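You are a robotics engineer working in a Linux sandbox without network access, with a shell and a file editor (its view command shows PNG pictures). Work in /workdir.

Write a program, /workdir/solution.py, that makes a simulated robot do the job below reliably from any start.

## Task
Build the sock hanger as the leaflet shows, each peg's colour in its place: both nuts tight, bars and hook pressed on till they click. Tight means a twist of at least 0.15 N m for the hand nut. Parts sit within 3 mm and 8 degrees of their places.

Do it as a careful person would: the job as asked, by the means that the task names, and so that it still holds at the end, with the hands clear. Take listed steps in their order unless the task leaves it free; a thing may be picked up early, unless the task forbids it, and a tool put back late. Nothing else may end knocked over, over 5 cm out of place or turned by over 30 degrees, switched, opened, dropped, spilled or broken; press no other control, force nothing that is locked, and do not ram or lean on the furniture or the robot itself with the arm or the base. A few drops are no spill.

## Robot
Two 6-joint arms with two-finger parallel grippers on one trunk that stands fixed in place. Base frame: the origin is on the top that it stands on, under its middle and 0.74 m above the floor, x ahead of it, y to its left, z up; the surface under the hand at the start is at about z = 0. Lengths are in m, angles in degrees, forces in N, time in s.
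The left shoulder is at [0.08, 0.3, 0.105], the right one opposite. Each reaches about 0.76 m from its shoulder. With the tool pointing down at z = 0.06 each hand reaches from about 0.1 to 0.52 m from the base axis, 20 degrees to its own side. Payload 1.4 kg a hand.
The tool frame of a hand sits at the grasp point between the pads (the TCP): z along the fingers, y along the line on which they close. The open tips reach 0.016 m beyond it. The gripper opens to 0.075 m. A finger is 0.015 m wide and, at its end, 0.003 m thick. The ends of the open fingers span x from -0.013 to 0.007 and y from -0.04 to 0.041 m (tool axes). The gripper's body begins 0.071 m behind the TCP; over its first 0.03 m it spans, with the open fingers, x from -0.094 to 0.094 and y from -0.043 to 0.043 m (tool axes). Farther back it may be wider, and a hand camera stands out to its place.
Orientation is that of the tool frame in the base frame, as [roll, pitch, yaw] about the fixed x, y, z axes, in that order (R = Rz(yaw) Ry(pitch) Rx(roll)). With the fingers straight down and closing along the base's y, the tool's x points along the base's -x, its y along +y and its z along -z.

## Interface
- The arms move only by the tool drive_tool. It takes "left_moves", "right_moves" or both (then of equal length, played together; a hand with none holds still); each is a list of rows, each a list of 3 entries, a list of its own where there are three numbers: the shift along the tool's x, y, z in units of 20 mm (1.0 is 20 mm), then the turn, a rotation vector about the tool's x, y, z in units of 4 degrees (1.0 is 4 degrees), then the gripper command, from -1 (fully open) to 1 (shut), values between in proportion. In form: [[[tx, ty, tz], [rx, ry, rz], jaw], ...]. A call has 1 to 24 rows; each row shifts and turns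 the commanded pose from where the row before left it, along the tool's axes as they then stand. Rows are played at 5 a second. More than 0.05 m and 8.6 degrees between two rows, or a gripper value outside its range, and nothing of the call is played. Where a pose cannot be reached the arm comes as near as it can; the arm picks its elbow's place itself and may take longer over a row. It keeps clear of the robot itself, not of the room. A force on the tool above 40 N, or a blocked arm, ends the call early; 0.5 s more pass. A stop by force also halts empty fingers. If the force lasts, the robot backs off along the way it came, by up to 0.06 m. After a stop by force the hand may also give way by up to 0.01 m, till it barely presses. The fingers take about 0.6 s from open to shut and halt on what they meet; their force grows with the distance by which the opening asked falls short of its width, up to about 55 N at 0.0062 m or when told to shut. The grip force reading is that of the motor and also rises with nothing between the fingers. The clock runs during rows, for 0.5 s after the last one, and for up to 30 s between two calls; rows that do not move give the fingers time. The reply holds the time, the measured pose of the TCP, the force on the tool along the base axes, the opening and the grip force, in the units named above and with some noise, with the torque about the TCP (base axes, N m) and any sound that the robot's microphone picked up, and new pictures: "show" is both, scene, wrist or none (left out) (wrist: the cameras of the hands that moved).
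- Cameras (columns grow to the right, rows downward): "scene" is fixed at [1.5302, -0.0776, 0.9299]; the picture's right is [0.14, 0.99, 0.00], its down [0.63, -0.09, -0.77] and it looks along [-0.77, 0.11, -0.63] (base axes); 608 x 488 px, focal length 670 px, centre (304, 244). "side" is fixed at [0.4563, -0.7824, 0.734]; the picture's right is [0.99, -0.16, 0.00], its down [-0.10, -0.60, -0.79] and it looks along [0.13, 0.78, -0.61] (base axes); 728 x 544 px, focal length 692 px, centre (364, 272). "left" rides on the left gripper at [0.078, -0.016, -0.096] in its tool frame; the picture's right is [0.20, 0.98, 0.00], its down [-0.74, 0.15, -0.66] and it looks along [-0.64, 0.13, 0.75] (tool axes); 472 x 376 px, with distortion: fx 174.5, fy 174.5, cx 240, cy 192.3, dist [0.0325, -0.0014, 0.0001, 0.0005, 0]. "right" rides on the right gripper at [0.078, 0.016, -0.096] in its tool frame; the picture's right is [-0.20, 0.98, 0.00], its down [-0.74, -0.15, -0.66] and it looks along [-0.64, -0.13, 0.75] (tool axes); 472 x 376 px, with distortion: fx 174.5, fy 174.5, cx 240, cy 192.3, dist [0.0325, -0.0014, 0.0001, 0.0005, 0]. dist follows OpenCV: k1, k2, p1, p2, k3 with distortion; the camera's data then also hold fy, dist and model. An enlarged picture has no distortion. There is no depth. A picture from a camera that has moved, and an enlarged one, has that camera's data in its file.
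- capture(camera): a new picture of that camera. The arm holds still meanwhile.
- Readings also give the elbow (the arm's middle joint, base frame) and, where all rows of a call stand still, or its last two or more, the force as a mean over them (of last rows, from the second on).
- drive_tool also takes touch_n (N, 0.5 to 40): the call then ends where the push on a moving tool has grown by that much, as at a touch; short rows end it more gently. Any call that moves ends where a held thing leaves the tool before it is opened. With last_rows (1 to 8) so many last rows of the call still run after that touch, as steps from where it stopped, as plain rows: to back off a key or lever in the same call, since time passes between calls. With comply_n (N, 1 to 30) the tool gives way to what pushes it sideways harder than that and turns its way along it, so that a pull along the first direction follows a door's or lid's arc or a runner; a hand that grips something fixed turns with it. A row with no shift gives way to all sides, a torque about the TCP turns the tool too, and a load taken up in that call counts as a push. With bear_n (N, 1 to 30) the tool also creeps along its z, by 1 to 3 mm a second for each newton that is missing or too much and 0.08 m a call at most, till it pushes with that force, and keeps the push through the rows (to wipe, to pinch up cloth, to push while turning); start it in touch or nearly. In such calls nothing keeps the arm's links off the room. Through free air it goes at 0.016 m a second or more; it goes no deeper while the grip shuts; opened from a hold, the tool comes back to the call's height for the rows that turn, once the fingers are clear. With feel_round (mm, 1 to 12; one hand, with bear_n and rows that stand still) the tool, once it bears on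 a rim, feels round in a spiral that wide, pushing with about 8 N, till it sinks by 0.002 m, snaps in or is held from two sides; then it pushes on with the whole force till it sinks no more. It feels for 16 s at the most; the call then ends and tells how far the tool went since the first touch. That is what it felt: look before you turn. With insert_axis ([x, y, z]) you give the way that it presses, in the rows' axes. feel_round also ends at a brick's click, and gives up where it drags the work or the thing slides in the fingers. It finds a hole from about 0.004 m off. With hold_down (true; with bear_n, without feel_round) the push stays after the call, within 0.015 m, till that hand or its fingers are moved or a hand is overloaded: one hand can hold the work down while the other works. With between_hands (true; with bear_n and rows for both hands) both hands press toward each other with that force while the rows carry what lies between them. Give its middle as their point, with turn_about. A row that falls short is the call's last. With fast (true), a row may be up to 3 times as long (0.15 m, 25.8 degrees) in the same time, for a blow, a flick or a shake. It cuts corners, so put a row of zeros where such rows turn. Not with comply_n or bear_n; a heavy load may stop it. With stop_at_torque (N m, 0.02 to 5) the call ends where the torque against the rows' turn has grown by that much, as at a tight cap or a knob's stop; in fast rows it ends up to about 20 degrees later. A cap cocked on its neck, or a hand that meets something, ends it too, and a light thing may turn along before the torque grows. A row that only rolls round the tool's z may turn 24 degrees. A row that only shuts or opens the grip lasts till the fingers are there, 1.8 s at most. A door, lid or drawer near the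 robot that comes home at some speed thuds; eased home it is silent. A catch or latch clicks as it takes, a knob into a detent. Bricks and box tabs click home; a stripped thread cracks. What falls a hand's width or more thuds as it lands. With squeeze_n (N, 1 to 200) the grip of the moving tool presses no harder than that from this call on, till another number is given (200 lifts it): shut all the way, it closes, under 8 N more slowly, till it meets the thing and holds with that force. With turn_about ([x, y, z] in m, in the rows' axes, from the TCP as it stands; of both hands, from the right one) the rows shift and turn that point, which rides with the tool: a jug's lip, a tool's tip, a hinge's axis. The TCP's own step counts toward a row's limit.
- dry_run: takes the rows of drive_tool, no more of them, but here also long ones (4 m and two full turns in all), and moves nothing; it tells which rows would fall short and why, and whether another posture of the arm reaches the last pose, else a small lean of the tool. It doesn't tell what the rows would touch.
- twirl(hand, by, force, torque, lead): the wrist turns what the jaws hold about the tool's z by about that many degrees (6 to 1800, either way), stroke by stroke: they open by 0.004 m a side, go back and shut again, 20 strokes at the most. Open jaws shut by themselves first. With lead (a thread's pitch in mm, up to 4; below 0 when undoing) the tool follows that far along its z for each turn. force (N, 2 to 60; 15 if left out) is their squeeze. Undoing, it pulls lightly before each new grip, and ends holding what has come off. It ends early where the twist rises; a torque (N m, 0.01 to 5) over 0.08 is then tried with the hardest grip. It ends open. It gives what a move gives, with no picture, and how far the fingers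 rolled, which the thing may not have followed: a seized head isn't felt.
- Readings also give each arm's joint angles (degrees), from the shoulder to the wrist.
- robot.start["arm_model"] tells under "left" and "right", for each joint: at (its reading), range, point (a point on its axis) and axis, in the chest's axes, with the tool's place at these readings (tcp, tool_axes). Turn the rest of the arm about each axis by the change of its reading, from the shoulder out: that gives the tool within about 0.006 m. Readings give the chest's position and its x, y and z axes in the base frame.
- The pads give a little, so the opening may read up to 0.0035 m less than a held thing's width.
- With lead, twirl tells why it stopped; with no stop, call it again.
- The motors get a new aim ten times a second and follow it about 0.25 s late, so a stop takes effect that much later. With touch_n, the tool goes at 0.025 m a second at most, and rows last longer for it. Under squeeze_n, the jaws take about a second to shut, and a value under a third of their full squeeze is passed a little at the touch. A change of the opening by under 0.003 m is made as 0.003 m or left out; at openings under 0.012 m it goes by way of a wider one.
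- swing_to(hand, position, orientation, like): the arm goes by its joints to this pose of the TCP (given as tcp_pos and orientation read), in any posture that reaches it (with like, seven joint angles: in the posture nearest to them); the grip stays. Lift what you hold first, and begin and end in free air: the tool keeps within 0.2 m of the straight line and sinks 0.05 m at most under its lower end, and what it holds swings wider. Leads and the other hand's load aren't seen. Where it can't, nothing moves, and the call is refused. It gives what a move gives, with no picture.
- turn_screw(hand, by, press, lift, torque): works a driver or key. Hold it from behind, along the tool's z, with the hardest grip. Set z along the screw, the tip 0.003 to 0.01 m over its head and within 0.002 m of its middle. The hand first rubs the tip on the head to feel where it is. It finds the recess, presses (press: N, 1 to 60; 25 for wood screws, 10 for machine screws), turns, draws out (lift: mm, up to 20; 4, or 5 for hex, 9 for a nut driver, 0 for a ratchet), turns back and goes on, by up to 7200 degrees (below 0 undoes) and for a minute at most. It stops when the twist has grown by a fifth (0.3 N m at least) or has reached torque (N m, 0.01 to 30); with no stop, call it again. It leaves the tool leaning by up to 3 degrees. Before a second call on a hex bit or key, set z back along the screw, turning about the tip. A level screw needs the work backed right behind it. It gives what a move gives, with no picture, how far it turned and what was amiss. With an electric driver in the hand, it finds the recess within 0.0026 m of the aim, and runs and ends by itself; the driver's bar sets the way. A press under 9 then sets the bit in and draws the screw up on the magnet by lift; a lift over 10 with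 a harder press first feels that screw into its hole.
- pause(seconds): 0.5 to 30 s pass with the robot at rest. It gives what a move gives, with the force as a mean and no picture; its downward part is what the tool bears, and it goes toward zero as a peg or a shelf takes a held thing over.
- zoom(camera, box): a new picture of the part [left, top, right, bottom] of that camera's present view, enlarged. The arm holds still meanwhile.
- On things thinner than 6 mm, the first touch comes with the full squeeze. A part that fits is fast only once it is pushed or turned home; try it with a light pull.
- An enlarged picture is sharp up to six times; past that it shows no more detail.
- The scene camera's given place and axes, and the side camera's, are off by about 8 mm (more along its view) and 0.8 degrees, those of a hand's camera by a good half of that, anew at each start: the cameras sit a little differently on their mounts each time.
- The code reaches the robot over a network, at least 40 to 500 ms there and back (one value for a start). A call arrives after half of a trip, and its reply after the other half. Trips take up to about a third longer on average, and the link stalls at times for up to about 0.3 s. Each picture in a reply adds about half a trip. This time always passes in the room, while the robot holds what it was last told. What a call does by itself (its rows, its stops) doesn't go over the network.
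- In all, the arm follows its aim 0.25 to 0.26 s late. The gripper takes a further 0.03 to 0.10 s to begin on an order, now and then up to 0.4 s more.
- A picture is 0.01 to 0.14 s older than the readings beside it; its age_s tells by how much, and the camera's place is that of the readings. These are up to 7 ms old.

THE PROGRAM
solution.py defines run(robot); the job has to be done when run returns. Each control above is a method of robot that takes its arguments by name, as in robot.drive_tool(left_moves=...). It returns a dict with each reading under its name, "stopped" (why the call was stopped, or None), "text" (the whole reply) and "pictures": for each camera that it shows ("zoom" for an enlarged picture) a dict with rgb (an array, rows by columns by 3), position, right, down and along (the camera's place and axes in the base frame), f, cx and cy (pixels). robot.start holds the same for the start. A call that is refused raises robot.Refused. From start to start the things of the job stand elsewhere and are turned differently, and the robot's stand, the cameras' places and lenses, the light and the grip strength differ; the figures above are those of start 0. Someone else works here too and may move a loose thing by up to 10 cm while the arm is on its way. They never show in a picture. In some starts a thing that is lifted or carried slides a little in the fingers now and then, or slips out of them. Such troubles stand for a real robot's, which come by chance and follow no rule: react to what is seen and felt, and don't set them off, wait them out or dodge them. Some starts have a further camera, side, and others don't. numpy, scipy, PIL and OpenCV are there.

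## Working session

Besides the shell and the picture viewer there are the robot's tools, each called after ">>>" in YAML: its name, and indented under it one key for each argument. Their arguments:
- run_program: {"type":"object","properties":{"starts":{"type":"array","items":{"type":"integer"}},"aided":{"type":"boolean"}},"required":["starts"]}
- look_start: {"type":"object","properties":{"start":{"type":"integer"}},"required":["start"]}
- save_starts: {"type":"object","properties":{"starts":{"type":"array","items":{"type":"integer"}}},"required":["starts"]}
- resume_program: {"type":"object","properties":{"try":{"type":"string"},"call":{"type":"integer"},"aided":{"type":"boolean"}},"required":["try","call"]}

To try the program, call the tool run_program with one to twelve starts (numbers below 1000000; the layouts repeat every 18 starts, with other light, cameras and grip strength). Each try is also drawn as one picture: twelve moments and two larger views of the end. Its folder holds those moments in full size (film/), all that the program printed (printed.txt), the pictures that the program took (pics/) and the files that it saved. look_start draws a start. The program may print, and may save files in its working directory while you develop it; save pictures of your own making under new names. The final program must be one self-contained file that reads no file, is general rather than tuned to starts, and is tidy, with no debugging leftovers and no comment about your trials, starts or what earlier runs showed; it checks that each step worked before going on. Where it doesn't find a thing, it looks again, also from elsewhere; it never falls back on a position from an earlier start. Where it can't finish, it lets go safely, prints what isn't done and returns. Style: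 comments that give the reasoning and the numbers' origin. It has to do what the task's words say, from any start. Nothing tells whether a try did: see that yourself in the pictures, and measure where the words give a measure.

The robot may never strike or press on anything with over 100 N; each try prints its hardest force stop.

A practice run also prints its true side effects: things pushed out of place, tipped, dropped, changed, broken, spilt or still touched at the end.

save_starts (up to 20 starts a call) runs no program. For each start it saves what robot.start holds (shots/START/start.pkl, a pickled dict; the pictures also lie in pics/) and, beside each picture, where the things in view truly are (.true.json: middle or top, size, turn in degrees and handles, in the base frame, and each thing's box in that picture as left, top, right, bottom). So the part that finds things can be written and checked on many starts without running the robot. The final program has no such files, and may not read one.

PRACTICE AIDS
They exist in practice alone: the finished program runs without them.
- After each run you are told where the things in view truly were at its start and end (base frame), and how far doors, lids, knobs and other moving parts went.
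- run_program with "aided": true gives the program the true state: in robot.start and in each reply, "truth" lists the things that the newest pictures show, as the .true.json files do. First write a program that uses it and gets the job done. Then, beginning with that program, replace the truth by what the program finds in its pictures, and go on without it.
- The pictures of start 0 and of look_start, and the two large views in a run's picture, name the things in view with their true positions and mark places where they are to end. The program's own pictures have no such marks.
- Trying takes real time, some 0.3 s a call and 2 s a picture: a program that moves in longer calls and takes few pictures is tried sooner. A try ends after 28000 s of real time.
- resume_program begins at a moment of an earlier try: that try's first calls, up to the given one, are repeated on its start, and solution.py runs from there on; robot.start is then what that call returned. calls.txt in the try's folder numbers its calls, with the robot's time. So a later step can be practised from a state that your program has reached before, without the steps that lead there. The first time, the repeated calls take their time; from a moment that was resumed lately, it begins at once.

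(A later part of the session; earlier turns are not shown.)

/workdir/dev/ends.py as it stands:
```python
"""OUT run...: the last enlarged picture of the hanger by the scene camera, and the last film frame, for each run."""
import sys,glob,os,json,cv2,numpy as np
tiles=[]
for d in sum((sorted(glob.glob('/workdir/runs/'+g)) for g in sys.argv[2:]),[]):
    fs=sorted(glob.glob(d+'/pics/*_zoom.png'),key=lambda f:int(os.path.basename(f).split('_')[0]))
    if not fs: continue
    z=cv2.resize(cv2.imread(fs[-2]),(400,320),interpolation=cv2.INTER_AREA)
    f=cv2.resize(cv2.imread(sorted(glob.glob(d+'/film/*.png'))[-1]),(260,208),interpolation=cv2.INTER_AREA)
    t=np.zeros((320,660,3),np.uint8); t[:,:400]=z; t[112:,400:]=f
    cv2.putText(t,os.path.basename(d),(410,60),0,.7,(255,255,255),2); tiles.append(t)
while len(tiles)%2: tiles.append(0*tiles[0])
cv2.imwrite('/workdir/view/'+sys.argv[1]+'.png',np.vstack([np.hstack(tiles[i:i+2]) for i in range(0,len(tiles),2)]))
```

```bash
cd /workdir && cat src/85_job.py
```

```text
# ---------------------------------------------------------------- the job

def stations(base, goals, entry=0, drops=(0,)):
    """Ends for a part. Letting it go higher up (mm), to slide down the rest, is a last resort."""
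    return [Station(base, goal, entry * MM, drop * MM, drop / 7) for goal in goals for drop in drops]


ANY_TURN = range(0, 360, 20)


class Job(Handling):
    # --- the leaflet

    def fit_leaflet(self, cameras, doubt):
        self.leaflet.cov = doubt
        region = cube(apply(self.leaflet.world(), self.leaflet.shape.middle), (0.23, 0.23, 0.16))
        fit = self.fit([(camera, region) for camera in cameras], [self.leaflet], self.things, 2)
        say('leaflet', pose_step(KIT, self.leaflet.world()) * MMD)
        return fit

    def see_leaflet(self, arm, doubt):
        """The hand's camera is so near the board that its view may not fit; then the fixed ones have to do."""
        return any(self.keep(self.fit_leaflet(cameras, doubt), self.leaflet, 0.55)
                   for cameras in (self.fixed + [arm.camera], self.fixed))

    def check_leaflet_held(self, arm):
        """The board is too thin for the jaws' reading to tell, and it may slide in them. The views can't
        tell that from an error of the arm, so the arm isn't calibrated by them."""
        for doubt in (slid(self.leaflet, 6, 5) + spread(3, 1), spread(20, 8)):
            fit = self.fit_leaflet(self.fixed, doubt)
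            T = self.leaflet.world()
            fit.undo()
            if fit.agrees() and fit.shows(self.leaflet, 0.55) and T[2, 3] > 0.008:
                self.leaflet.T = inv(arm.hand.T) @ T
                return
        raise Trouble('the leaflet is not seen in the hand')

    def carry_leaflet(self, arm, hold, goal):
        """It is carried slowly and nearly upright, as it hangs from the grip by a long lever."""
        leaflet, start = self.leaflet, self.leaflet.T
        arm.slide(start @ hold.reach)
        arm.settle(start @ hold.reach, tries=2)
        arm.set_jaws(0, 200)
        self.attach(arm, leaflet, hold)
        arm.bear(-2.75 * UP, apply(leaflet.T, (0, -0.085, 0.08)))  # its weight, at its centre of mass
        arm.slide(self.carrying(arm, shift(z=0.03) @ start), 0.3, free=False)
        self.check_leaflet_held(arm)
        self.travel(arm, shift(z=0.06) @ goal @ hold.T, pace=0.45, room=0.025, lean=18 * DEG)
        self.check_leaflet_held(arm)
        arm.slide(self.carrying(arm, shift(z=0.02) @ goal), 0.3)
        arm.slide(self.carrying(arm, shift(z=-0.006) @ goal), 0.2, free=False)
        arm.bear()
        arm.nudge(arm.hand.T, free=False)  # so that the hand doesn't sink on as it opens
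        self.detach(arm, ROOM)
        leaflet.T = goal.copy()

    def shift_leaflet(self, arm, hold, goal):
        """Whatever happens, the hand leaves along the board, as any other way would push it off its place."""
        self.travel(arm, self.leaflet.T @ hold.hover, hold.opening)
        if not self.see_leaflet(arm, standing(5, 1)):
            raise Trouble('the leaflet is not where it was')
        if self.leaflet_home is None:
            self.leaflet_home = self.leaflet.T
        try:
            self.carry_leaflet(arm, hold, goal)
        finally:
            self.lower(arm)
            arm.set_jaws(hold.opening)
            arm.slide(arm.hand.T @ inv(hold.T) @ hold.hover)
        if not self.see_leaflet(arm, standing(6, 2)):
            raise Trouble('the leaflet is not where it was left')

    def refind_leaflet(self):
        last, steps = self.leaflet.world(), self.random.standard_normal((60, 3)) * np.linspace(0, 1, 60)[:, None]
        guesses = poses(turns(2, yaw_of(last) + 15 * DEG * steps[:, 2]), (last[:3, 3] + 0.06 * steps) * (1, 1, 0))
        self.things.remove(self.leaflet)
        if self.find_leaflet(self.fixed, 0.55, guesses):
            return True
        self.things.append(self.leaflet)
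        return False

    def parking(self):
        """Places on the table's corner beside the left arm, with the leaflet's centre of mass 5 cm inside the edges."""
        return [pose(rot_z(turn * DEG), apply(self.arms[0].base(), (x, y, 0)) * (1, 1, 0)) @ shift(y=0.085)
                for turn, x, y in ((11, 0.152, 0.568), (15, 0.15, 0.575))]

    def move_leaflet(self, goals):
        """Brings it to one of the goals, the first if it can be; the limits are well inside the task's 5 cm and 30 degrees."""
        arm = self.arms[0]
        ends, relays = ([Station(ROOM, T, 0.045, cost=2 * rank) for rank, T in enumerate(Ts)] for Ts in (goals, self.parking()))
        self.rest(self.other(arm))
        for _ in range(6):
            way = self.plan([self.leaflet], ends, HOLDS['leaflet'], arms=[arm])
            if len(way) == 1:
                way = self.plan([self.leaflet], ends, HOLDS['leaflet'], relays, [arm])
            if len(way) == 1:
                break
            *_, hold, end = way
            try:
                self.shift_leaflet(arm, hold, end.goal)
            except Trouble as trouble:
                trouble.report()
                say('TROUBLE', trouble)
                hold.cost += 2
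                if not self.refind_leaflet():
                    continue
            miss = pose_step(end.goal, self.leaflet.T)
            if end in ends and np.linalg.norm(miss[:2]) < 0.02 and abs(miss[5]) < 6 * DEG:
                return
        raise Trouble('the leaflet could not be moved')

    # --- the steps

    def read_leaflet(self):
        cameras = self.fixed
        for attempt in range(3):
            if attempt:
                cameras = self.look_across()
                self.see_leaflet(self.arms[0], standing(10, 3))
            self.colours = next(filter(None, map(self.read_colours, cameras)), None)
            if self.colours:
                return
        raise Trouble('the leaflet can\'t be read')

    def park_leaflet(self):
        """The leaflet stands between the right arm and the tray, so it waits beside the left arm."""
        self.move_leaflet(self.parking())

    def return_leaflet(self):
        """If it stood very askew, at the end of the arm's reach, it is set back a little straighter."""
        straighter = pose(rot_z(-0.5 * yaw_of(inv(self.tray.T) @ self.leaflet_home)))
        self.move_leaflet([self.leaflet_home, self.leaflet_home @ shift(y=-0.09) @ straighter @ shift(y=0.09)])
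        self.leaflet_home = None

    def set_out_nuts(self):
        """Once the bars are on, they keep the hands from most of the mat beside the spine. So the nuts are laid
        ready in the open, where the leaflet stood, and far enough apart for a hand to pass between them."""
        nuts, table = self.named('nut', self.tray), inv(self.tray.T) @ self.leaflet_home
        for x in (110, 20):
            nuts.remove(self.bring(nuts, stations(self.tray, table @ places(x, -20, 0, ANY_TURN))))

    def put_bars(self):
        """Two looks at the tray calibrate the right arm first. Then the bars go on from the far end."""
        clues = []
        for x in (-0.02, 0.2):
            clues += self.hand_clues(self.arms[1:], apply(self.tray.T, (x, 0, 0.05)), 0.13, clues)
        self.bars = [self.bring(self.named('bar', self.tray), stations(self.spine, places(x, 0, 0), TENON_HEIGHT, [3]))
                     for x in (-TENONS[1], -TENONS[0], TENONS[0], TENONS[1])]

    def press_home(self, team):
        """Presses till each part has clicked, each time in a stronger hold, and looks at them."""
        for attempt in range(4):
            try:
                self.press(team, 0.5 * (1 + attempt))
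                self.refit_tray()
                for arm, part in team.items():
                    part.T[2, 3] = self.ends[part][0].goal[2, 3] if part in self.fast else part.T[2, 3]
                    part.T[:3, :3] = rot_z(round(yaw_of(part.T) / math.pi) * math.pi)
                    self.check(arm, part)
            except Trouble as trouble:
                trouble.report()
                say('TROUBLE', trouble)
                for part in set(team.values()) - self.fast:
                    self.restore(part)
            if self.fast.issuperset(team.values()):
                return
        raise Trouble('no click was heard')

    def press_bars(self):
        """The spine would tip in its cradle if an outer bar were pressed alone."""
        left, right = self.arms
        for team in ({right: self.bars[3], left: self.bars[0]}, {right: self.bars[2]}, {right: self.bars[1]}):
            self.press_home(team)

    def put_post(self):
        self.bring(self.named('post', self.tray), stations(self.spine, places(0, 0, 0), STUD_HEIGHT, [1]))

    def tighten(self, nut):
        """Runs a nut down in a light grip, counting the turns, and then twists it in a hard one till the
        wrist feels twice the twist that is asked for. The pads hold about 0.01 N m for each newton."""
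        def stud():
            return shift(*apply(self.spine.world(), (math.copysign(STUD * MM, nut.T[0, 3]), 0, 0)))

        stroke, arm = max(((self.stroke(arm, nut, stud()[:3, 3]), arm) for arm in self.arms), key=lambda pair: len(pair[0]))
        if len(stroke) < 8:
            raise Trouble('neither arm can turn the nut')
        to_go, stops, squeeze = (nut.T[2, 3] / MM - PLATE - 0.3) * 2 * math.pi, [], 40  # the pitch is 1 mm
        self.rest(self.other(arm))
        self.travel(arm, arm.hover(stud() @ stroke[0]), NUT_OPENING)
        try:
            for count in range(int(10 * 360 / (3 * len(stroke)))):
                if count % 5 == 0 or stops:
                    nut.cov, self.spine.cov = spread((0.3, 0.3, 1), 0.3), spine_doubt()
                    self.keep(self.look(arm, cube(nut.world()[:3, 3], 0.06), [nut, self.spine]))
                    say('nut', nut.T[:3, 3] * 1e3, round(to_go / DEG))
                if to_go > 0:
                    turned, _ = self.turn(arm, stud() @ stroke, 15, 1.25)
                else:
                    turned, stopped = self.turn(arm, stud() @ stroke, squeeze, 0.8, stop_at_torque=0.3)
                    stops.append(stopped)
                    squeeze += 5 * (to_go < -200 * DEG and not stopped)
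                    if stops[-2:] == [True, True] or sum(stops) == 3:  # a single stop could be the joints' friction
                        self.fast.add(nut)
                        return
                to_go -= turned
                nut.T[2, 3] = max(PLATE * MM, nut.T[2, 3] - turned / (2 * math.pi) * MM)
        finally:
            self.back_off(arm, NUT_OPENING)
            self.refit_tray()

    def put_nut(self, side):
        ends = stations(self.spine, places(side * STUD, 0, PLATE, ANY_TURN), STUD_HEIGHT - PLATE, [10])
        nut = self.bring(self.named('nut', self.tray), ends)
        for _ in range(3):
            try:
                self.tighten(nut)
            except Trouble as trouble:
                trouble.report()
                say('TROUBLE', trouble)
                self.restore(nut)
            if nut in self.fast:
                return
        raise Trouble('the nut did not get tight')

    def put_pegs(self, group):
        """A peg hangs in its eye by its head, so it can be let go a few millimetres above its place."""
        for x, y in EYES[group]:
            base, goals = self.spine, places(x, 0, 0)
            if y:
                base = min(self.bars, key=lambda bar: abs(bar.T[0, 3] - x * MM))
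                goals = places(0, y * np.sign(base.T[0, 0]), BEAM)
            self.bring(self.named(self.colours[group], self.tray), stations(base, goals, PEG_LENGTH, (4, 11, 18, 25)))

    def put_hook(self):
        ends = stations(self.spine, places(0, 0, COLUMN_TOP, [0]), POST_TOP - COLUMN_TOP, [5])
        self.press_home({self.arms[0]: self.bring(self.named('hook', self.tray), ends)})

    def clear_hands(self):
        for arm in self.arms:
            self.rest(arm)

    def look_over(self):
        """With the hands clear, makes sure that each part is still in its place."""
        self.clear_hands()
        region = apply(self.spine.world(), cube((0, 0, 0.02), (0.19, 0.1, 0.08)))
        self.spine.cov = spread(0.7, (2.5, 0.2, 0.2))
        self.keep(self.fit([(camera, region) for camera in self.fixed], [self.spine], self.kit()))
        for part in self.strays([part for part in self.ends if self.spine in part.chain()], region):
            self.restore(part)
        self.clear_hands()

    def give_up(self):
        """Leaves things as tidy as they can be left; one failure doesn't keep it from the rest."""
        for arm in self.arms:
                if arm.load is not None:
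                    self.unload(arm)
            if self.leaflet_home is not None:
                self.return_leaflet()
            self.clear_hands()

    def steps(self):
        """The leaflet goes back before the hook goes on, as the hook would stand in its way."""
        return [('finding the things', self.survey),
                ('reading the leaflet', self.read_leaflet),
                ('moving the leaflet aside', self.park_leaflet),
                ('setting out the nuts', self.set_out_nuts),
                ('setting the bars on the spine', self.put_bars),
                ('pressing the bars home', self.press_bars),
                ('setting the post on the studs', self.put_post),
                ('the first nut', lambda: self.put_nut(1)),
                ('the second nut', lambda: self.put_nut(-1)),
                ('the outer bars\' pegs', lambda: self.put_pegs(0)),
                ('the inner bars\' pegs', lambda: self.put_pegs(1)),
                ('the spine\'s pegs', lambda: self.put_pegs(2)),
                ('looking the hanger over', self.look_over),
                ('putting the leaflet back', self.return_leaflet),
                ('the hook', self.put_hook),
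                ('the last look', self.look_over)]


def run(robot):
    job = Job(robot)
    steps = job.steps()
    try:
        while steps:
            steps[0][1]()
            steps.pop(0)
        print('The hanger is built.')
    except Exception as trouble:  # whatever it is, the hands are not to be left holding something
        print(f'Stopped, as {trouble}. Not done:', ', '.join(what for what, _ in steps))
        job.give_up()
```

```bash
cd /workdir && cat src/80_handling.py | head -380
```

```text
# ---------------------------------------------------------------- taking and placing

def opening_for(width):
    return max(width + 14 * MM, 0.02)


class Hold:
    """A way to hold a part, in the part's frame: the tool's pose once the jaws are shut (T), while they are
    open (reach) and, unless it comes from above, before it goes in (hover); and the part's width there."""

    def __init__(self, T, width, cost=0.0, reach=None, hover=None):
        self.T, self.width, self.cost, self.hover = T, width, cost, hover
        self.reach, self.opening = T if reach is None else reach, opening_for(width)


def fingertip(point, heading, tilt):
    """The tool's pose that has the fingers' lowest corner at this point (mm)."""
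    return pose(pointing(heading * DEG, tilt * DEG), point * MM) @ shift(-6 * MM, 0, -TIP * MM)


def grasp(point, heading, tilt):
    """Steep fingers cover more of a part when their corner lies back a little, flat ones when it lies ahead."""
    return fingertip(point + rot_z(heading * DEG)[:, 0] * 0.2 * (tilt - 45), heading, tilt)


def places(x, y, z, turns=(0, 180)):
    return [pose(rot_z(turn * DEG), np.array([x, y, z]) * MM) for turn in turns]


def holds(point, width, headings, cost=0.0, askew=(0,), tilts=range(11, 72, 3)):
    """Holds at a point of a part. Coming a little askew adds to the reach; the jaws then turn the part."""
    return [Hold(grasp(point, h, t), width * MM, cost + 0.03 * abs(t - 35) + 0.15 * abs(a), grasp(point, h + a, t))
            for h in headings for a in askew for t in tilts]


def leaflet_holds():
    """Holds on the board's top edge, with the fingers slanting along it. The hand's camera then hangs only
    3 mm behind the board, so the hand comes rolled away from it and straightens as it goes down.
    Where the arm is too short for a wide approach, a narrower one will do."""
    out = []
    for tilt, x, (roll, height) in itertools.product(range(38, 76, 3), range(-40, 71, 10), ((25, 55), (15, 40))):
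        T = pose(pointing(0, tilt * DEG), np.array([x, -BOARD / 2, LEAFLET_SLOPE - 12]) * MM)
        hover = shift(z=height * MM) @ T @ pose(rot_y(-10 * DEG) @ rot_z(-roll * DEG))
        cost = 0.02 * abs(x) + 0.02 * abs(tilt - 56) + 0.2 * max(0, x - 40)  # held far off its middle, it may swing
        out.append(Hold(LEAFLET_BOARD @ T, BOARD * MM, cost + 2 * (roll < 25), hover=LEAFLET_BOARD @ hover))
        out[-1].opening = 0.045
    return out


def bar_holds():
    """Beside the hub, so that the fingers stay clear of the spine, or by an eye where the arm is too short
    for that. With flat fingers on an eye, the hand's camera looks along the bar and can't see the hub."""
    out = []
    for side, (y, width, askew) in itertools.product((-1, 1), ((26, 12.9, 6), (37, 12.9, 6), (48, 12.9, 6), (85, 19.7, 18))):
        for tilts, cost in ((range(11, 51, 3), y / 60), (range(53, 72, 3), y / 60 + 1.5 * (y > BAR_EYE))):
            out += holds(np.array([0, side * y, 2]), width, [-side * 90], cost, range(-askew, askew + 1, 3), tilts)
    return out


def peg_holds():
    """The flatter the fingers, the more a pull on them bends the wrist. That can wedge a peg in its slot
    if it tips the peg across its width, where it has least play."""
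    point, askew = np.array([0, 0, 2]), (0, -5, 5)
    narrow = holds(point, 13.7, (-90, 90), askew=askew)
    for hold in narrow:
        hold.cost += 0.6 * max(0.0, 121 - lean_of(hold.T) / DEG)
    return narrow + holds(point, 23.6, (0, 180), askew=askew, tilts=range(11, 81, 3))


def round_holds(floor, width, headings=range(0, 360, 10)):
    return holds(np.array([0, 0, floor]), width, headings)


HOLDS = {'bar': bar_holds(), 'post': round_holds(22, 15), 'nut': round_holds(8, 22), 'leaflet': leaflet_holds(),
         'hook': round_holds(4, 22, [h + turn for h in (0, 180) for turn in range(-30, 31, 10)]),
         **dict.fromkeys(COLOURS, peg_holds())}
PRESS_HOLDS = {'bar': [Hold(grasp(np.array([0, 0, 5]), heading, tilt), 17 * MM, 0.12 * abs(tilt))
                       for heading in (-90, 90) for tilt in range(-12, 66, 3)], 'hook': HOLDS['hook']}

# Where a fallen part can be pinched: a point (mm), the line along which the jaws close, and the width there.
ALL_ROUND = turns(2, np.arange(0, 180, 10) * DEG)[:, :, 0]
PINCHES = {'nut': [((0, 0, 15), line, 22) for line in ALL_ROUND] + [((0, 0, 11), UP, NUT_HEIGHT)],
           'post': [((0, 0, 30), line, 15) for line in ALL_ROUND],
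           'hook': [((0, 0, 12), line, 22) for line in ALL_ROUND],
           'bar': [((0, y, 7), line, width) for y in (-85, -48, -26, 26, 48, 85)
                   for line, width in (((1, 0, 0), 19.7 if abs(y) > BAR_EYE else 12.9), (UP, BEAM))],
           **dict.fromkeys(COLOURS, [((0, 0, z), line, width)
                                     for z, thick, wide in ((10, 13.7, 23.6), (-13, 10.3, 17.3), (-42, 10.3, 13))
                                     for line, width in (((1, 0, 0), thick), ((0, 1, 0), wide))])}


def fallen_holds(part, askew=(0,), tilts=range(-42, 67, 3)):
    """Holds from above on a part that lies anyhow, with the fingertips 2 mm off the ground."""
    up, out = part.world()[2, :3], []
    for (point, line, width), side in itertools.product(PINCHES[part.name], (-1, 1)):
        point, line = np.array(point) * MM, side * np.array(line)
        top, slant = unit(up - (up @ line) * line), abs(up @ line)
        tips = cube((0, 0, TIP * MM), (6 * MM, opening_for(width * MM) / 2, 0))
        for tilt in tilts if slant < 0.4 else ():
            T = pose(np.c_[np.cross(line, top), line, top] @ pointing(0, tilt * DEG), point) @ shift(z=(6 - TIP) * MM)
            T[:3, 3] += top * max(0.0, part.shape.lowest(up) + 2 * MM - (apply(T, tips) @ up).min())
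            cost = 6 * slant + 0.02 * abs(tilt - 15) + 30 * np.linalg.norm(point - part.shape.middle)
            for turn in askew:
                reach = pose(rot_exp(top * turn * DEG), point) @ shift(*-point) @ T
                out.append(Hold(T, width * MM, cost + 0.15 * abs(turn), reach))
                out[-1].opening += 0.035 * math.tan(abs(turn) * DEG)  # or a finger would come down on the part
    return out


NUT_OPENING = 0.034
APPROACH = 15 * MM
PROUD = {'bar': 7, 'nut': 10, 'hook': 9}  # mm; how far above its place a part may sit before it is driven home
FAIR_COST = dict.fromkeys(COLOURS, 12)  # a dearer way is compared with ways that change the grip


class Push:
    """An arm that pushes what it grips straight down, at a point, and turns it back if it sits askew."""

    SINKING = 8 * MM  # the foam tray mostly gives way by this much at about 3 N, and then is firm

    def __init__(self, arm, point, askew):
        self.arm, self.start, self.point = arm, shift(*point), apply(inv(arm.hand.T), point)
        self.tool, self.force, self.snapped = pose(rot_z(-askew)) @ inv(self.start) @ arm.hand.T, 0.0, False
        self.most = arm.strength(arm.q, self.point)

    def sunk(self):
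        return self.start[2, 3] - apply(self.arm.hand.T, self.point)[2]

    def to(self, force, rock=(0, 0, 0)):
        """Pushes with this force (N), leaning by a rotation vector, and listens for the click."""
        arm = self.arm
        sinking = np.clip(self.sunk(), 0, 2 * self.SINKING) if self.force > 3 < force else min(force / 4, 1) * self.SINKING
        self.force = min(force, self.most)
        arm.bear(self.force * UP, self.point)
        reply = arm.nudge(shift(z=-sinking) @ self.start @ pose(rot_exp(rock)) @ self.tool, free=False)
        self.snapped |= 'snap' in reply.get('heard', '')
        say('  push', arm.side, round(self.force, 1), (apply(arm.hand.T, self.point) - self.start[:3, 3]) @ KIT[:3, :3] * 1e3, rot_log((arm.hand.T @ inv(self.tool))[:3, :3]) @ KIT[:3, :3] / DEG, arm.force, (arm.aim - arm.q) / DEG if arm.aim is not None else None)
        if reply['stopped']:
            self.most = max(15, 0.93 * self.force)

    def home(self, fast):
        """The least twist on a push fit makes it bind, so the hand rocks round as the force grows."""
        for step in range(28):
            if not self.snapped and not fast:
                self.to(min(7 + 3 * step, 11 + step), rot_z(2.4 * step)[:, 0] * 2 * DEG)
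        while self.force > 4:
            self.to(max(4, self.force - 8))


class Station:
    """A pose of a part on a base frame, where it can be taken or left. It goes in straight down,
    first meets the base `entry` above that pose, and is let go `drop` above it."""

    def __init__(self, base, goal, entry=0.0, drop=0.0, cost=0.0, part=None):
        self.base, self.goal, self.entry, self.drop, self.cost, self.part = base, goal, entry, drop, cost, part
        self.rise = entry - drop + APPROACH

    def world(self):
        return self.base.world() @ shift(z=self.drop) @ self.goal

    def sweep(self, tool, count):
        """Poses through which the tool goes on from here before it lets go."""
        return []


class Pivot(Station):
    """No wrist turns far enough to turn a bar over. So the bar is held by an eye and stood on its other end, right
    side up, at a pitch. Then the hand swings down till its fingers have a slope, and the bar turns in the eased grip."""

    PINCH = shift(z=10 * MM)  # where the pads bear, in the tool's frame

    def __init__(self, spot, pitch, slope, turn=0):
        self.spot, self.pitch, self.slope, self.foot = spot, pitch, slope, spot.goal @ shift(y=-BAR_END * MM)
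        goal = self.foot @ pose(rot_x(pitch * DEG)) @ pose(rot_z(turn * DEG), (0, BAR_END * MM, 0))
        super().__init__(spot.base, goal, cost=spot.cost + 4)

    def sweep(self, tool, count):
        """The arc widens, so that the bar's foot is dragged along and can't jam. It ends with the tips 6 mm off the ground."""
        foot, parts = self.base.world() @ self.foot, np.linspace(0, 1, count)
        T = inv(foot) @ tool @ self.PINCH
        arc = turns(0, parts * (4.6 * DEG - math.atan2(T[2, 3], T[1, 3]))) @ T[:3, 3] * (1 + 0.06 * parts[:, None])
        rots = turns(0, parts * (self.slope * DEG - math.atan2(-T[2, 2], -T[1, 2]))) @ T[:3, :3]
        return foot @ poses(rots, arc) @ inv(self.PINCH)


def slid(load, shift_mm, turn_deg):
    """Covariance of a load's pose in the hand: it can slide and turn along the pads, but hardly across them."""
    rot = load.T[:3, :3].T
    rates = np.block([[rot, rot @ np.cross(np.eye(3), load.T[:3, 3]).T], [np.zeros((3, 3)), rot]])
    return rates @ spread((shift_mm, 0.5, shift_mm), (1, turn_deg, 1)) @ rates.T


def upright(part):
    return lean_of(part.world()) < 35 * DEG


def station_of(part):
    """A peg hangs deep in its slot, and whatever is up on the spine may sit on a stud."""
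    if part.name in COLOURS and upright(part):
        deep = PEG_LENGTH - 7
    else:
        deep = 15 * (part.world()[2, 3] > 0.08 or part.name == 'leaflet')
    return Station(part.parent, part.T, deep * MM, part=part)


class Handling(Finder):
    def __init__(self, robot):
        super().__init__(robot)
        self.ends, self.fast = {}, set()  # where each part belongs, and which ones have been driven home
        self.leaflet_home = None  # where the leaflet belongs, while it is away
        self.mishaps = []  # poses of the tool at which the righting of a part went wrong

    # --- planning

    def strain(self, arm, tools):
        """A cost for working at the first of some poses and passing the others, in batches. It grows near
        a joint's stop, and as the elbow straightens: under some 27 degrees the arm scatters and quivers."""
        joints = arm.joints(tools)
        margins = np.maximum(arm.kin.margin(joints), 1e-9)
        margin = np.minimum(margins[..., 0], margins.min(-1) + 4 * DEG)
        cost = (6 * DEG / margin) ** 2 + (38 * DEG / crook(joints).min(-1)) ** 4
        possible = margins > 1e-9
        for point in arm.extremes:
            possible &= tools[..., 2, :3] @ point + tools[..., 2, 3] > 0
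        return np.where(possible.all(-1), cost, np.inf)

    def room_for(self, part, T):
        """The gap between a part, if it were at T, and the other loose things."""
        return min(thing.shape.gap(apply(inv(thing.world()) @ T, SKINS[part.name])).min()
                   for thing in self.things if thing not in (part, self.tray))

    def full_strain(self, arm, station, hold, moved=()):
        """The same for one hold at one station, with a cost for coming near things."""
        T = station.world()
        tool = T @ (hold.reach if station.part else hold.T)
        hover = arm.hover(tool) if hold.hover is None else T @ hold.hover
        tools = np.array([tool, hover, shift(z=station.rise) @ tool, *station.sweep(tool, 7)])
        cost = self.strain(arm, tools)
        if cost == math.inf or (station.part and station.part.shape.gap(apply(hold.T, arm.skin(hold.width + 4 * MM))).min() < MM):
            return math.inf
        if station.part and not np.allclose(hold.reach, hold.T) and self.room_for(station.part, tool @ inv(hold.T)) < 8 * MM:
            return math.inf  # as the jaws turn the part, it would sweep a neighbour away
        ignore = ([station.part] if station.part else list(moved)) + self.other(arm).bodies()
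        gaps = self.gaps(arm, arm.joints(tools), hold.opening, ignore, reach=0.015).min(0)
        if gaps.min() <= 0 or self.gaps(arm, arm.joints(tools[:1]), hold.width, ignore, reach=MM).min() <= 0:
            return math.inf
        cost += 5 * sum(np.linalg.norm(pose_step(mishap, tool) / np.repeat((0.03, 30 * DEG), 3)) < 1 for mishap in self.mishaps)
        # The hand's body and camera, far from the TCP, stray more than the fingers do.
        return cost + max(4 * MM / gaps.min(), 7 * MM / gaps[:len(arm.palm_skin)].min()) ** 2

    def plan(self, parts, ends, holds, relays=(), arms=None):
        """The cheapest way to bring one of the parts to one of the ends, with up to two changes of grip at
        the relays. Returns its cost and its first leg: arm, start, hold and end. Gaps take long to work out,
        so this is done only along the way that looks best so far."""
        stations = [station_of(part) for part in parts] + ends + list(relays)
        kinds = np.repeat([0, 1, 2], [len(parts), len(ends), len(relays)])
        grips = list(itertools.product(arms or self.arms, holds))
        Ts = np.array([station.world() for station in stations])[:, None]
        tools = np.where(kinds[:, None, None, None], Ts @ [hold.T for hold in holds], Ts @ [hold.reach for hold in holds])
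        cost = np.hstack([self.strain(arm, tools[:, :, None]) + 0.1 for arm in arms or self.arms]).astype(np.float32)
        # A peg that is held by its legs goes into nothing, and a bar can pivot only in fingers that come from beyond its end.
        cost[np.ix_([s.entry > 0 and not s.part for s in stations], [hold.T[2, 3] < 0 for _, hold in grips])] = np.inf
        cost[np.ix_([isinstance(s, Pivot) for s in stations], [abs(hold.T[1, 3]) < 0.088 for _, hold in grips])] = np.inf
        of_station, of_grip = (np.array(costs, np.float32) for costs in ([s.cost for s in stations], [h.cost for _, h in grips]))
        sure = set()
        while len(sure) < 4000:
            to_go, legs = np.where(kinds == 1, of_station, np.inf), []
            for _ in range(3 if len(relays) else 1):
                leaving = cost + to_go[:, None]
                taking = cost + (leaving.min(0) + of_grip)
                legs.append((taking.min(1), taking.argmin(1), leaving.argmin(0)))
                to_go = np.where(kinds == 2, legs[-1][0] + of_station, np.inf)
            total, last, at = min((leg[0][i], count, i) for count, leg in enumerate(legs) for i in range(len(parts)))
            if total == math.inf:
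                break
            way = []
            for _, grip, end in legs[last::-1]:
                way += [(at, grip[at]), (end[grip[at]], grip[at])]
                at = way[-1][0]
            if sure.issuperset(way):
                arm, hold = grips[way[0][1]]
                say('plan', parts[0].name, round(total, 1), len(sure), [(grips[g][0].side, (pose_step(self.tray.T, stations[i].world())[:3] * 1e3).round().tolist(), tilt(inv(KIT) @ stations[i].world() @ grips[g][1].T)[:2], round(crook(grips[g][0].joints(shift(z=stations[i].rise) @ stations[i].world() @ (grips[g][1].reach if stations[i].part else grips[g][1].T))) / DEG)) for i, g in way])
                return total, arm, stations[way[0][0]], hold, stations[way[1][0]]
            for i, grip in set(way) - sure:
                cost[i, grip] = self.full_strain(grips[grip][0], stations[i], grips[grip][1], parts * (len(parts) == 1))
            sure.update(way)
        return (math.inf,)

    def spots(self, name, rot, cost=2.5, lift=0.0):
        """Places, free and open from above, for a part with these axes, turned every way: on the mat and,
        a little dearer, on the bare table where the leaflet stood."""
        rest, ways = pose(rot, (lift - SHAPES[name].lowest(rot[2])) * UP), range(0, 360, 30)
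        Ts = [T for x in range(-340, 341, 40) for y in range(-100, 101, 40) for T in places(x, y, MAT_TOP, ways)]
        if self.leaflet_home is not None:
            table = inv(self.tray.T) @ self.leaflet_home
            Ts += [table @ T for x in range(-150, 151, 60) for y in (-70, -130) for T in places(x, y, 0, ways)]
        ground, Ts = np.array(Ts)[:, None, :3, 3] * UP, Ts @ rest
        outline = (SKINS[name] @ Ts[:, :3, :3].transpose(0, 2, 1) + Ts[:, None, :3, 3]) * (1, 1, 0) + ground
        points, bare = np.hstack([outline + 0.02 * UP, outline + 0.072 * UP]), ground[:, 0, 2] < MAT_TOP * MM / 2
        gap = np.min([thing.shape.gap(apply(inv(thing.world()) @ self.tray.T, points)).min(1)
                      for thing in self.things if thing.parent not in (arm.hand for arm in self.arms)], 0)
        free = (gap > 0.015) & (bare | np.all(np.abs(outline[..., :2]) < MAT_MIDST, (1, 2)))
        return [Station(self.tray, T, cost=cost + 3 * dear) for T, dear in zip(Ts[free], bare[free])]

    def relays(self, name):
        """Free places where a part can be left upright for another grip: a rack's slot, or anywhere on the mat."""
        if name not in COLOURS:
            return self.spots(name, np.eye(3))
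        taken = [thing.T[:3, 3] for thing in self.things if thing.parent is self.tray and upright(thing)]
        return [Station(self.tray, seat @ turn, PEG_LENGTH * MM, 4 * MM, 6) for seat in SEATS[name] for turn in places(0, 0, 0)
                if np.linalg.norm(taken - seat[:3, 3], axis=1).min() > 0.02]

    def pivots(self, bar):
        """For each arm and some of the holds on an eye, the pivots at which the arm is most at ease."""
        pivots = [Pivot(*each) for each in itertools.product(self.spots('bar', np.eye(3)), (45, 70), (55, 90, 125))]
        best = {}
        for hold in fallen_holds(bar, tilts=(-39, 33, 48, 63)):
            if hold.T[1, 3] > 0.088:
                tools = np.array([pivot.sweep(pivot.world() @ hold.T, 3) for pivot in pivots])
                for arm in self.arms:
                    best.update(dict.fromkeys(np.argsort(self.strain(arm, tools))[:40]))
        return [Pivot(pivots[i].spot, pivots[i].pitch, pivots[i].slope, turn) for i in best for turn in (0, 180)]

    def righting(self, part, ends):
        """A way to stand a fallen part up, perhaps after laying it where that is easier. Failing that, it is
        let go so far turned up that it topples onto its next face; or it is first fetched into the open."""
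        T, holds = inv(self.tray.T) @ part.world(), fallen_holds(part)
        if not holds:
            return (math.inf,)
        lean = lean_of(T)
        if part.name == 'bar' and lean > 150 * DEG:
            way = self.plan([part], self.pivots(part), holds, self.spots('bar', rot_y(math.pi), 6, 2 * MM))
            if way[0] < 80:
                return way
        axis = unit(np.cross(T[:3, 2 if 10 * DEG < lean < 150 * DEG else 0], UP))  # a bar is to roll about its length
        ends = ends + self.relays(part.name)
        for angle, lift, cost in ((70, 13, 30), (60, 6, 40)):  # the more it is turned, the lower the hand's body hangs
            ends += self.spots(part.name, rot_exp(axis * min(angle * DEG, lean)) @ T[:3, :3], cost, lift * MM)
        lying = T[:3, :3] if abs(lean - 90 * DEG) < 12 * DEG else rot_exp(axis * (lean - 90 * DEG)) @ T[:3, :3]
        way = self.plan([part], ends, holds, self.spots(part.name, lying, 6, 2 * MM))
        if way[0] > 80:
            holds = fallen_holds(part, range(-36, 37, 12), range(-42, 67, 6))
            way = min(way, self.plan([part], self.spots(part.name, T[:3, :3], 70, 2 * MM)[::-7], holds), key=lambda way: way[0])
        return way

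    def way(self, parts, ends):
        """The next leg for one of the parts (arm, start, hold and end), or nothing if there is none."""
        standing, way = [part for part in parts if upright(part)], (math.inf,)
        if standing:
            name = standing[0].name
            way = self.plan(standing, ends, HOLDS[name])
            if way[0] > FAIR_COST.get(name, 8):
                way = self.plan(standing, ends, HOLDS[name], self.relays(name))
        for part in parts:
            if len(way) == 1 and not (part in standing and station_of(part).entry):
                way = self.righting(part, ends)
        return way[1:]

    def easiest(self, arm, stations):
        """The station at which the load, as it now is in the hand, can be left with least strain."""
        hold = Hold(inv(arm.load.T), arm.width)
        rough = self.strain(arm, np.reshape([station.world() @ hold.T for station in stations], (-1, 1, 4, 4)))
        likely = [stations[i] for i in np.argsort(rough + [station.cost for station in stations])[:100]]
        _, station = best_of([(-math.inf, None)] + [(-self.full_strain(arm, each, hold) - each.cost, each) for each in likely])
        if station is None:
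            raise Trouble(f'there is no place to leave the {arm.load}')
        return station

    # --- taking

    def attach(self, arm, part, hold):
        """The pads centre the part and square it up; along their faces it stays as it lay."""
        miss = pose_step(part.world() @ hold.reach, arm.hand.T) * (1, 0, 1, 0, 1, 0)
        part.T = arm.taken = inv(step_pose(hold.T, miss))
        part.parent, arm.load, arm.held = arm.hand, part, arm.width

    def detach(self, arm, parent):
        part, arm.load = arm.load, None
```

```bash
cd /workdir && cat src/80_handling.py | tail -n +381
```

```text
        part.T, part.parent = inv(parent.world()) @ part.world(), parent
        arm.bear()

    def carrying(self, arm, T):
        """The tool's pose that has the load at T."""
        return T @ inv(arm.load.T)

    def grip(self, arm, part, hold, hard=True):
        """The part is found again from just above it, as it may have been moved meanwhile."""
        self.travel(arm, arm.hover(part.world() @ hold.reach), hold.opening)
        region = cube((part.world() @ hold.T)[:3, 3], 0.06)
        if part.parent is self.tray:
            free, part.cov = [part], spread((2, 2, 0.5), (0.3, 0.3, 1.5)) if lean_of(part.T) < 0.5 * DEG else spread(2, 3)
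        else:  # a bar that is not yet pressed home can turn by some 3 degrees on its tenon
            free, part.cov, self.spine.cov = [part, self.spine], spread((0.3, 0.3, 0.8), (1, 1, 2)), spine_doubt()
        if not self.keep(self.look(arm, region, free, part), part):
            raise Trouble(f'the {part} is not where it was')
        T = part.world() @ hold.reach
        arm.slide(arm.raised(T, 5 * MM))
        self.keep(self.look(arm, region, attempts=2))
        arm.settle(T)
        say('  grip', (arm.hand.T - T)[:3, 3] @ KIT[:3, :3] * 1e3)
        arm.set_jaws(0, 7)  # slowly at first, or a long part that the jaws turn is flung round
        if hard:
            arm.set_jaws(0, 200)
        if not -4.2 * MM < arm.width - hold.width < 3 * MM:  # the pads give by up to 3.5 mm
            raise Trouble(f'the jaws did not close on the {part}')

    def take(self, arm, start, hold):
        """A peg can wedge in its slot and take the tray along. So it is drawn out in a grip so light that it
        can turn between the pads, and by stages; if the hand stays behind, it is let down again."""
        part, stages = start.part, (0.018, 0.036) if start.entry > 0.03 else ()
        self.grip(arm, part, hold, hard=not stages)
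        self.attach(arm, part, hold)
        T = arm.hand.T
        for height in stages:
            arm.slide(shift(z=height) @ T)
            say('  lift', height, (arm.hand.T - T)[:3, 3] @ KIT[:3, :3] * 1e3, pose_step(T, arm.hand.T)[3:] / DEG, arm.force)
            if np.linalg.norm(pose_step(T, arm.hand.T)[3:]) > 4 * DEG:
                arm.slide(T, 0.3, free=False)
                self.detach(arm, start.base)
                raise Trouble(f'the {part} sticks in its slot')
        arm.slide(shift(z=start.rise) @ T if start.entry else arm.raised(T, start.rise))
        if stages:
            arm.set_jaws(0, 200)

    # --- placing

    def watch(self, arm, base, point, doubt=1.0, cameras=1, pressed=False):
        """Finds the load in the hand, and the hand against what is to take it."""
        part, holders = arm.load, base.chain()[:-2]
        base.cov = spread(0.2, (0.1, 0.1, 0.25))
        self.spine.cov = spine_doubt(part) + pressed * spread((0, 0, 1.4), (1, 0.25, 0))
        self.tray.cov = spread((0.2, 0.2, 1.4), 0.05)
        firm, loose = spread(doubt, doubt), slid(part, 5, 9) + spread(1, 1)
        free = [part] + (holders or [self.tray] * pressed)
        for part.cov, attempts in ((firm, 1), (loose, 2 if pressed else 4)):
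            fit = self.look(arm, cube(point, 0.045), free, part, cameras, pressed, attempts)
            if not pressed and not fit.shows(part, 0.75, fit.views[0]):
                fit = fit.insist(part, [firm] + 4 * [loose])
            if fit.agrees() and fit.shows(part, 0.6):
                return fit
            fit.undo()
        raise Trouble(f'the {part} is not seen in the hand')

    def eased(self, arm, T):
        """The tool's pose that has the load at T. A peg's tip has so much play that the peg may lean
        about it, if that eases the arm."""
        if arm.load.name not in COLOURS:
            return self.carrying(arm, T)
        tip, axis = shift(z=-PEG_LENGTH * MM), arm.load.T[1, :3]
        leans = np.array([0, -1, 1, -2, 2, -3, 3, -4, 4, -5, 5, -6, 6])
        tools = np.array([self.carrying(arm, T @ tip @ pose(rot_exp(axis * lean * DEG)) @ inv(tip)) for lean in leans])
        return tools[np.argmin(self.strain(arm, tools[:, None]) + (leans / (1.5 + abs(axis[0]))) ** 2)]

    def enter(self, arm, end):
        """Lowers the load a little way into its place. Each move scatters by about as much as the
        parts have play, so it may take some tries. The arm is so soft that a miss does no harm,
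        and a look shows by how much it missed."""
        part, base, aside, mark = arm.load, end.base, np.zeros(2), np.zeros(2)
        tip = -PEG_LENGTH * MM * UP * (part.name in COLOURS)
        mouth = apply(base.world() @ end.goal, 0.5 * end.entry * UP)
        shallow = end.entry - end.drop < 0.01
        deep = 6 * MM if shallow else 3.5 * MM  # a part that is let go less far in can tip off

        def over(height):
            """The load keeps the lean that it needs at 7 mm and above."""
            T = self.eased(arm, base.world() @ shift(*aside + mark, end.entry + max(height, 7 * MM)) @ end.goal)
            return shift(*base.world()[:3, 2] * min(height - 7 * MM, 0)) @ T

        def stands():
            return apply(inv(base.world()) @ part.world(), tip) - apply(end.goal, tip) - end.entry * UP

        def peck(cameras):
            """Where the load is seen to get. The joints trail by about as much as it is to go in, so the aim is
            lowered till the hand has come down, and again if the load is seen to stick near the mouth."""
            for depth in (7, 10, 12, 15) if shallow else (7, 11, 15):
                arm.nudge(over(-depth * MM), free=False)
                if stands()[2] < -3.5 * MM or depth == 15:
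                    say('  read', stands() * 1e3)
                    fit = self.watch(arm, base, mouth, cameras=cameras, pressed=True)
                    seen = stands()
                    say('  peck', depth, 'seen', seen * 1e3, pose_step(base.world() @ end.goal, part.world())[3:] / DEG, 'base', pose_step(fit.priors[-1], fit.free[-1].T) * MMD)
                    fit.undo()
                    if not -deep < seen[2] < -0.7 * MM:
                        break
            return seen

        self.travel(arm, over(APPROACH))
        try:
            self.keep(self.watch(arm, base, mouth, 2.5, cameras=1 + (part.name == 'bar')))  # the hand's camera sees a bar end on
        except Trouble:
            if not isinstance(end, Pivot):  # a bar that hangs steeply shows badly, but its foot needs no exact place
                raise
        if end.entry == 0:
            return arm.slide(over(-MM), 0.3, free=False)
        for attempt in range(18):
            # A view can be off by 2 mm, so later tries use all cameras, and their mark spirals outward.
            cameras, mark = 1 + (attempt > 0), 0.65 * MM * math.sqrt(max(attempt - 2, 0)) * rot_z(2.4 * attempt)[:2, 0]
            arm.nudge(over(7 * MM))
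            if attempt % 4 == 1 or attempt == 0 or part.name in COLOURS:
                self.keep(self.watch(arm, base, mouth, cameras=cameras))
            say('  over', stands() * 1e3, 'aside', aside * 1e3, 'roll', round(rot_log(self.spine.T[:3, :3])[0] / DEG, 1), 'crook', round(crook(arm.q) / DEG))
            seen = peck(cameras)
            if seen[2] < 0.5 * MM - deep:
                break
            aside -= np.clip(seen[:2] - mark, -3 * MM, 3 * MM) * max(0.6 - 0.1 * attempt, 0.3)
        else:
            raise Trouble(f'the {part} did not go in')
        if not shallow:
            T = self.carrying(arm, end.world())
            arm.slide(T if arm.kin.margin(arm.joints(T)) > 0 else self.eased(arm, end.world()), 0.3, free=False)
        say('  down', pose_step(base.world() @ end.goal, part.world()) * MMD, arm.force)

    def leave(self, arm, end):
        """Sets the load in its place, lets it go and looks at it."""
        part = arm.load
        self.enter(arm, end)
        self.detach(arm, end.base)
        part.T = end.goal.copy()
        if isinstance(end, Pivot):
            arm.set_jaws(0, 7)
            arm.follow(arm.joints(end.sweep(arm.hand.T, 40)), 0.35, free=False)
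            part.T = end.spot.goal @ shift(y=0.01)
        self.back_off(arm, opening_for(arm.held + 2 * MM))
        self.check(arm, part)

    def back_off(self, arm, opening):
        """Opens and rises; drawing back too, unless the hand's camera would then catch on something."""
        arm.bear()
        arm.set_jaws(max(opening, arm.width))
        ways = [arm.hover(arm.hand.T, back * MM) for back in (8, 3, -2, -7)]
        gaps = [self.gaps(arm, arm.line(arm.hand.T, T)[1:], arm.width, reach=6 * MM).min() for T in ways]
        with contextlib.suppress(Trouble):
            arm.slide(ways[np.argmax(np.array(gaps) - 0.3 * MM * np.arange(len(ways)))])

    def check(self, arm, part):
        """Looks whether a part that was just let go sits about where it is thought to."""
        loose = [self.spine] if self.spine in part.chain() else []
        part.cov = spread((1, 1, 4), 1.5) if loose else standing(1.5, 2) if lean_of(part.T) < DEG else spread(2, 4)
        self.spine.cov = spine_doubt(part)
        fit = self.look(arm, cube(apply(part.world(), part.shape.middle), 0.06), [part] + loose, part)
        say(part.name, pose_step(fit.priors[-1 - len(loose)], part.T) * MMD, 'spine', pose_step(shift(z=.088), self.spine.T) * MMD)
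        if not self.keep(fit, part):
            raise Trouble(f'the {part} is not where it was left')

    def sits(self, part, end):
        """Whether a part is at an end: nuts and push fits stay up on their mates till they are driven home."""
        miss = pose_step(end.base.world() @ end.goal, part.world())
        if part.name == 'nut':
            miss[3:] = lean_of(inv(end.base.world()) @ part.world()), 0, 0
        slack = 3 * MM if end.entry else 8 * MM  # the task allows 3 mm and 8 degrees; on the mat it matters less
        level = -4 * MM < miss[2] < PROUD.get(part.name, 3) * MM
        return level and np.hypot(*miss[:2]) < slack and np.linalg.norm(miss[3:]) < 8 * DEG

    # --- mishaps

    def lower(self, arm):
        """Lowers whatever the hand still holds till it touches, so that it can be let go. The joints' friction
        can pass for a touch, so a stop counts only where something is known to be near."""
        with contextlib.suppress(Trouble):
            for _ in range(8 if arm.load else 0):
                T = arm.load.world()
                arm.slide(shift(z=-T[2, 3] - arm.load.shape.lowest(T[2, :3])) @ arm.hand.T, 0.3, free=False, touch_n=6)
                if self.gaps(arm, arm.joints()[None], arm.width, load=arm.load).min() < 6 * MM:
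                    break
        if arm.load is not None:
            self.detach(arm, ROOM)

    def unload(self, arm, start=None):
        """Draws the load clear of things and leaves it where it can be taken anew, if need be just as it
        hangs or as it lay before. Returns whether it was then seen there."""
        part = arm.load
        back = [Station(start.base, start.goal)] if start and start.entry == 0 else []
        try:
            for _ in range(5):
                if self.gaps(arm, arm.joints()[None], arm.width, load=part).min() < 6 * MM:
                    arm.slide(arm.raised(arm.hand.T, 0.015), 0.3)
            level = [station for station in back if lean_of(station.goal) < DEG]
            self.leave(arm, self.easiest(arm, level + self.relays(part.name)))
            return True
        except Trouble as trouble:
            trouble.report()
            say('TROUBLE2', trouble)
        for in_hand in (part.T, arm.taken):  # the views may have misjudged how it lies in the hand
            with contextlib.suppress(Trouble):
                if arm.load is not None:
                    part.T = in_hand
                    rots = [(inv(self.tray.T) @ thing.world())[:3, :3] for thing in [part] + back]
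                    spot = self.easiest(arm, back + [spot for rot in rots for spot in self.spots(part.name, rot)])
                    self.travel(arm, self.carrying(arm, shift(z=APPROACH) @ spot.world()))
                    break
        self.lower(arm)
        self.back_off(arm, opening_for(arm.held + 0.01))
        return False

    def relocate(self, part):
        """Finds a part anew; it may be in its place, or part of the way in."""
        heights = np.arange(PROUD.get(part.name, 1)) * MM
        seats = [(end.base, shift(z=height) @ end.goal) for end in self.ends[part] for height in heights]
        self.refind(part, seats + [(part.parent, part.T)])

    def bring(self, parts, ends):
        """Brings one of the parts to one of the ends, whatever goes wrong on the way, and returns it."""
        begun = []
        for _ in range(24):
            for part, end in itertools.product(parts, ends):
                if self.sits(part, end):
                    part.T, part.parent, self.ends[part] = inv(end.base.world()) @ part.world(), end.base, ends
                    return part
            way = self.way(begun, ends) or self.way([part for part in parts if part not in begun], ends)
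            if not way:
                raise Trouble(f'neither arm can take the {parts[0]} to its place')
            arm, start, hold, end = way
            part = start.part
            begun, self.ends[part] = [part], ends
            try:
                self.rest(self.other(arm))
                self.take(arm, start, hold)
                self.leave(arm, end)
                if hold not in HOLDS[part.name] or (end in ends and not self.sits(part, end)):
                    self.relocate(part)  # it may have toppled either way
            except Trouble as trouble:
                trouble.report()
                say('TROUBLE', trouble)
                hold.cost += 2  # so that the same mishap isn't met again and again
                if hold not in HOLDS[part.name]:
                    self.mishaps.append(start.world() @ hold.reach if arm.load is None else end.world() @ hold.T)
                if arm.load is None:
                    self.back_off(arm, hold.opening)
                    self.relocate(part)
                elif not self.unload(arm, start):
                    self.relocate(part)
        raise Trouble(f'the {parts[0]} did not get to its place')

    def restore(self, part):
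        """Makes sure that a part which was brought to its place is still there."""
        self.relocate(part)
        self.bring([part], self.ends[part])

    # --- pressing

    def press_hold(self, arm, part, urge):
        """A hold in which the arm is at ease and, the more so the greater the urge, strong."""
        def merit(hold):
            strain = self.full_strain(arm, Station(part.parent, part.T, -APPROACH, part=part), hold)
            if strain == math.inf:
                return -strain
            return urge * arm.strength(arm.joints(part.world() @ hold.T), inv(hold.T)[:3, 3]) - strain - hold.cost

        best, hold = best_of([(merit(hold), hold) for hold in PRESS_HOLDS[part.name]])
        if best == -math.inf:
            raise Trouble(f'the {arm.side} arm can\'t get at the {part} to press it')
        say('press', arm.side, part.name, tilt(hold.T)[:2], round(best, 1), arm.strength(arm.joints(part.world() @ hold.T), inv(hold.T)[:3, 3]), round(crook(arm.joints(part.world() @ hold.T)) / DEG))
        return hold

    def press(self, team, urge):
        """Each arm of a team pushes its part home till it snaps; meanwhile the other one bears down
        a little as a counterweight."""
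        pushes, holds = {}, {arm: self.press_hold(arm, part, urge) for arm, part in team.items()}
        for arm in self.arms:
            if arm not in team:
                self.rest(arm)
        try:
            for arm, part in team.items():
                self.grip(arm, part, holds[arm])
                pushes[part] = Push(arm, apply(part.world(), 0.005 * UP), wrap(yaw_of(part.T), math.pi))
            for force in (1.5, 4):  # both arms sink the tray together, by steps
                for push in pushes.values():
                    push.to(force)
            for part, push in pushes.items():
                push.home(part in self.fast)
            for force in (1.5, 0):
                for push in pushes.values():
                    push.to(force)
        finally:
            self.fast |= {part for part, push in pushes.items() if push.snapped}
            for arm in team:
                arm.bear()
                arm.set_jaws(holds[arm].opening)
            for arm in team:
                self.back_off(arm, holds[arm].opening)

    # --- turning

    def stroke(self, arm, nut, stud):
        """The longest clockwise stroke round a nut, as tool poses about the foot of its stud.
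        The wrist can't stand upright this far out, so the slanting hand has to swing round the stud."""
        headings = math.degrees(math.atan2(*(stud - arm.kin.base)[1::-1])) + np.arange(90, -91, -3)
        best = []
        for tilt in range(45, 66, 4):
            tools = np.array([grasp(np.array([0, 0, PLATE + 11]), heading, tilt) for heading in headings])
            joints = arm.joints(shift(*stud) @ tools)
            free = (arm.kin.margin(joints) > 5 * DEG) & (crook(joints) > 42 * DEG)  # a straighter arm scatters in height
            if free.any():
                gaps = self.gaps(arm, joints[free], NUT_OPENING, [nut] + self.other(arm).bodies(), reach=0.012)
                free[free] = gaps.min(1) > 4 * MM
            for run in np.split(np.arange(len(tools)), np.nonzero(np.diff(free))[0] + 1):
                if free[run[0]] and len(run) > len(best) + 1:
                    best = tools[run]
        return best

    def turn(self, arm, tools, squeeze, pace, **options):
        """One stroke: grips, turns, opens and swings back. Returns how far it turned, and whether the twist stopped it."""
        arm.settle(tools[0], 2 * MM, 4)
        arm.set_jaws(0, squeeze)
        if abs(arm.width - 0.0205) > 2.5 * MM:  # its head is 22 mm wide, and the pads give
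            arm.set_jaws(NUT_OPENING)
            raise Trouble('the jaws did not close on the nut')
        start = arm.hand.T
        arm.bear(1.2 * UP)  # else the scatter in height could lift the light hanger off its cradle
        reply = arm.follow(arm.joints(tools @ inv(tools[0]) @ start), pace, free=False, **options)
        turned = -yaw_of(arm.hand.T @ inv(start))
        say('  turn', squeeze, round(turned / DEG), arm.width, reply['stopped'], [k for k in reply if k.startswith('stop')])
        arm.bear()
        arm.set_jaws(NUT_OPENING)
        arm.follow(arm.joints(tools[:max(2, round(turned / (3 * DEG)) + 1)][::-1]), 1.25)
        return turned, 'the torque grew' in str(reply['stopped'])
```

```bash
cd /workdir && for s in 13 17 18 22 15; do echo "== $s"; grep -n "TROUBLE" runs/060_start$s/trace.txt | cut -c1-140; done; python3 dev/ends.py m104 '060_*'
```

```text
== 13
168:[67 130s] TROUBLE the nut is not where it was
== 17
468:[565 871s] TROUBLE the nut is not where it was
624:[582 905s] TROUBLE the nut is not where it was
== 18
359:[337 432s] TROUBLE the nut is not where it was
== 22
161:[50 111s] TROUBLE the nut is not where it was
== 15
201:[81 144s] TROUBLE the nut is not seen in the hand
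242:[108 184s] TROUBLE the nut is not seen in the hand
728:[964 1444s] TROUBLE the jaws did not close on the yellow peg
```

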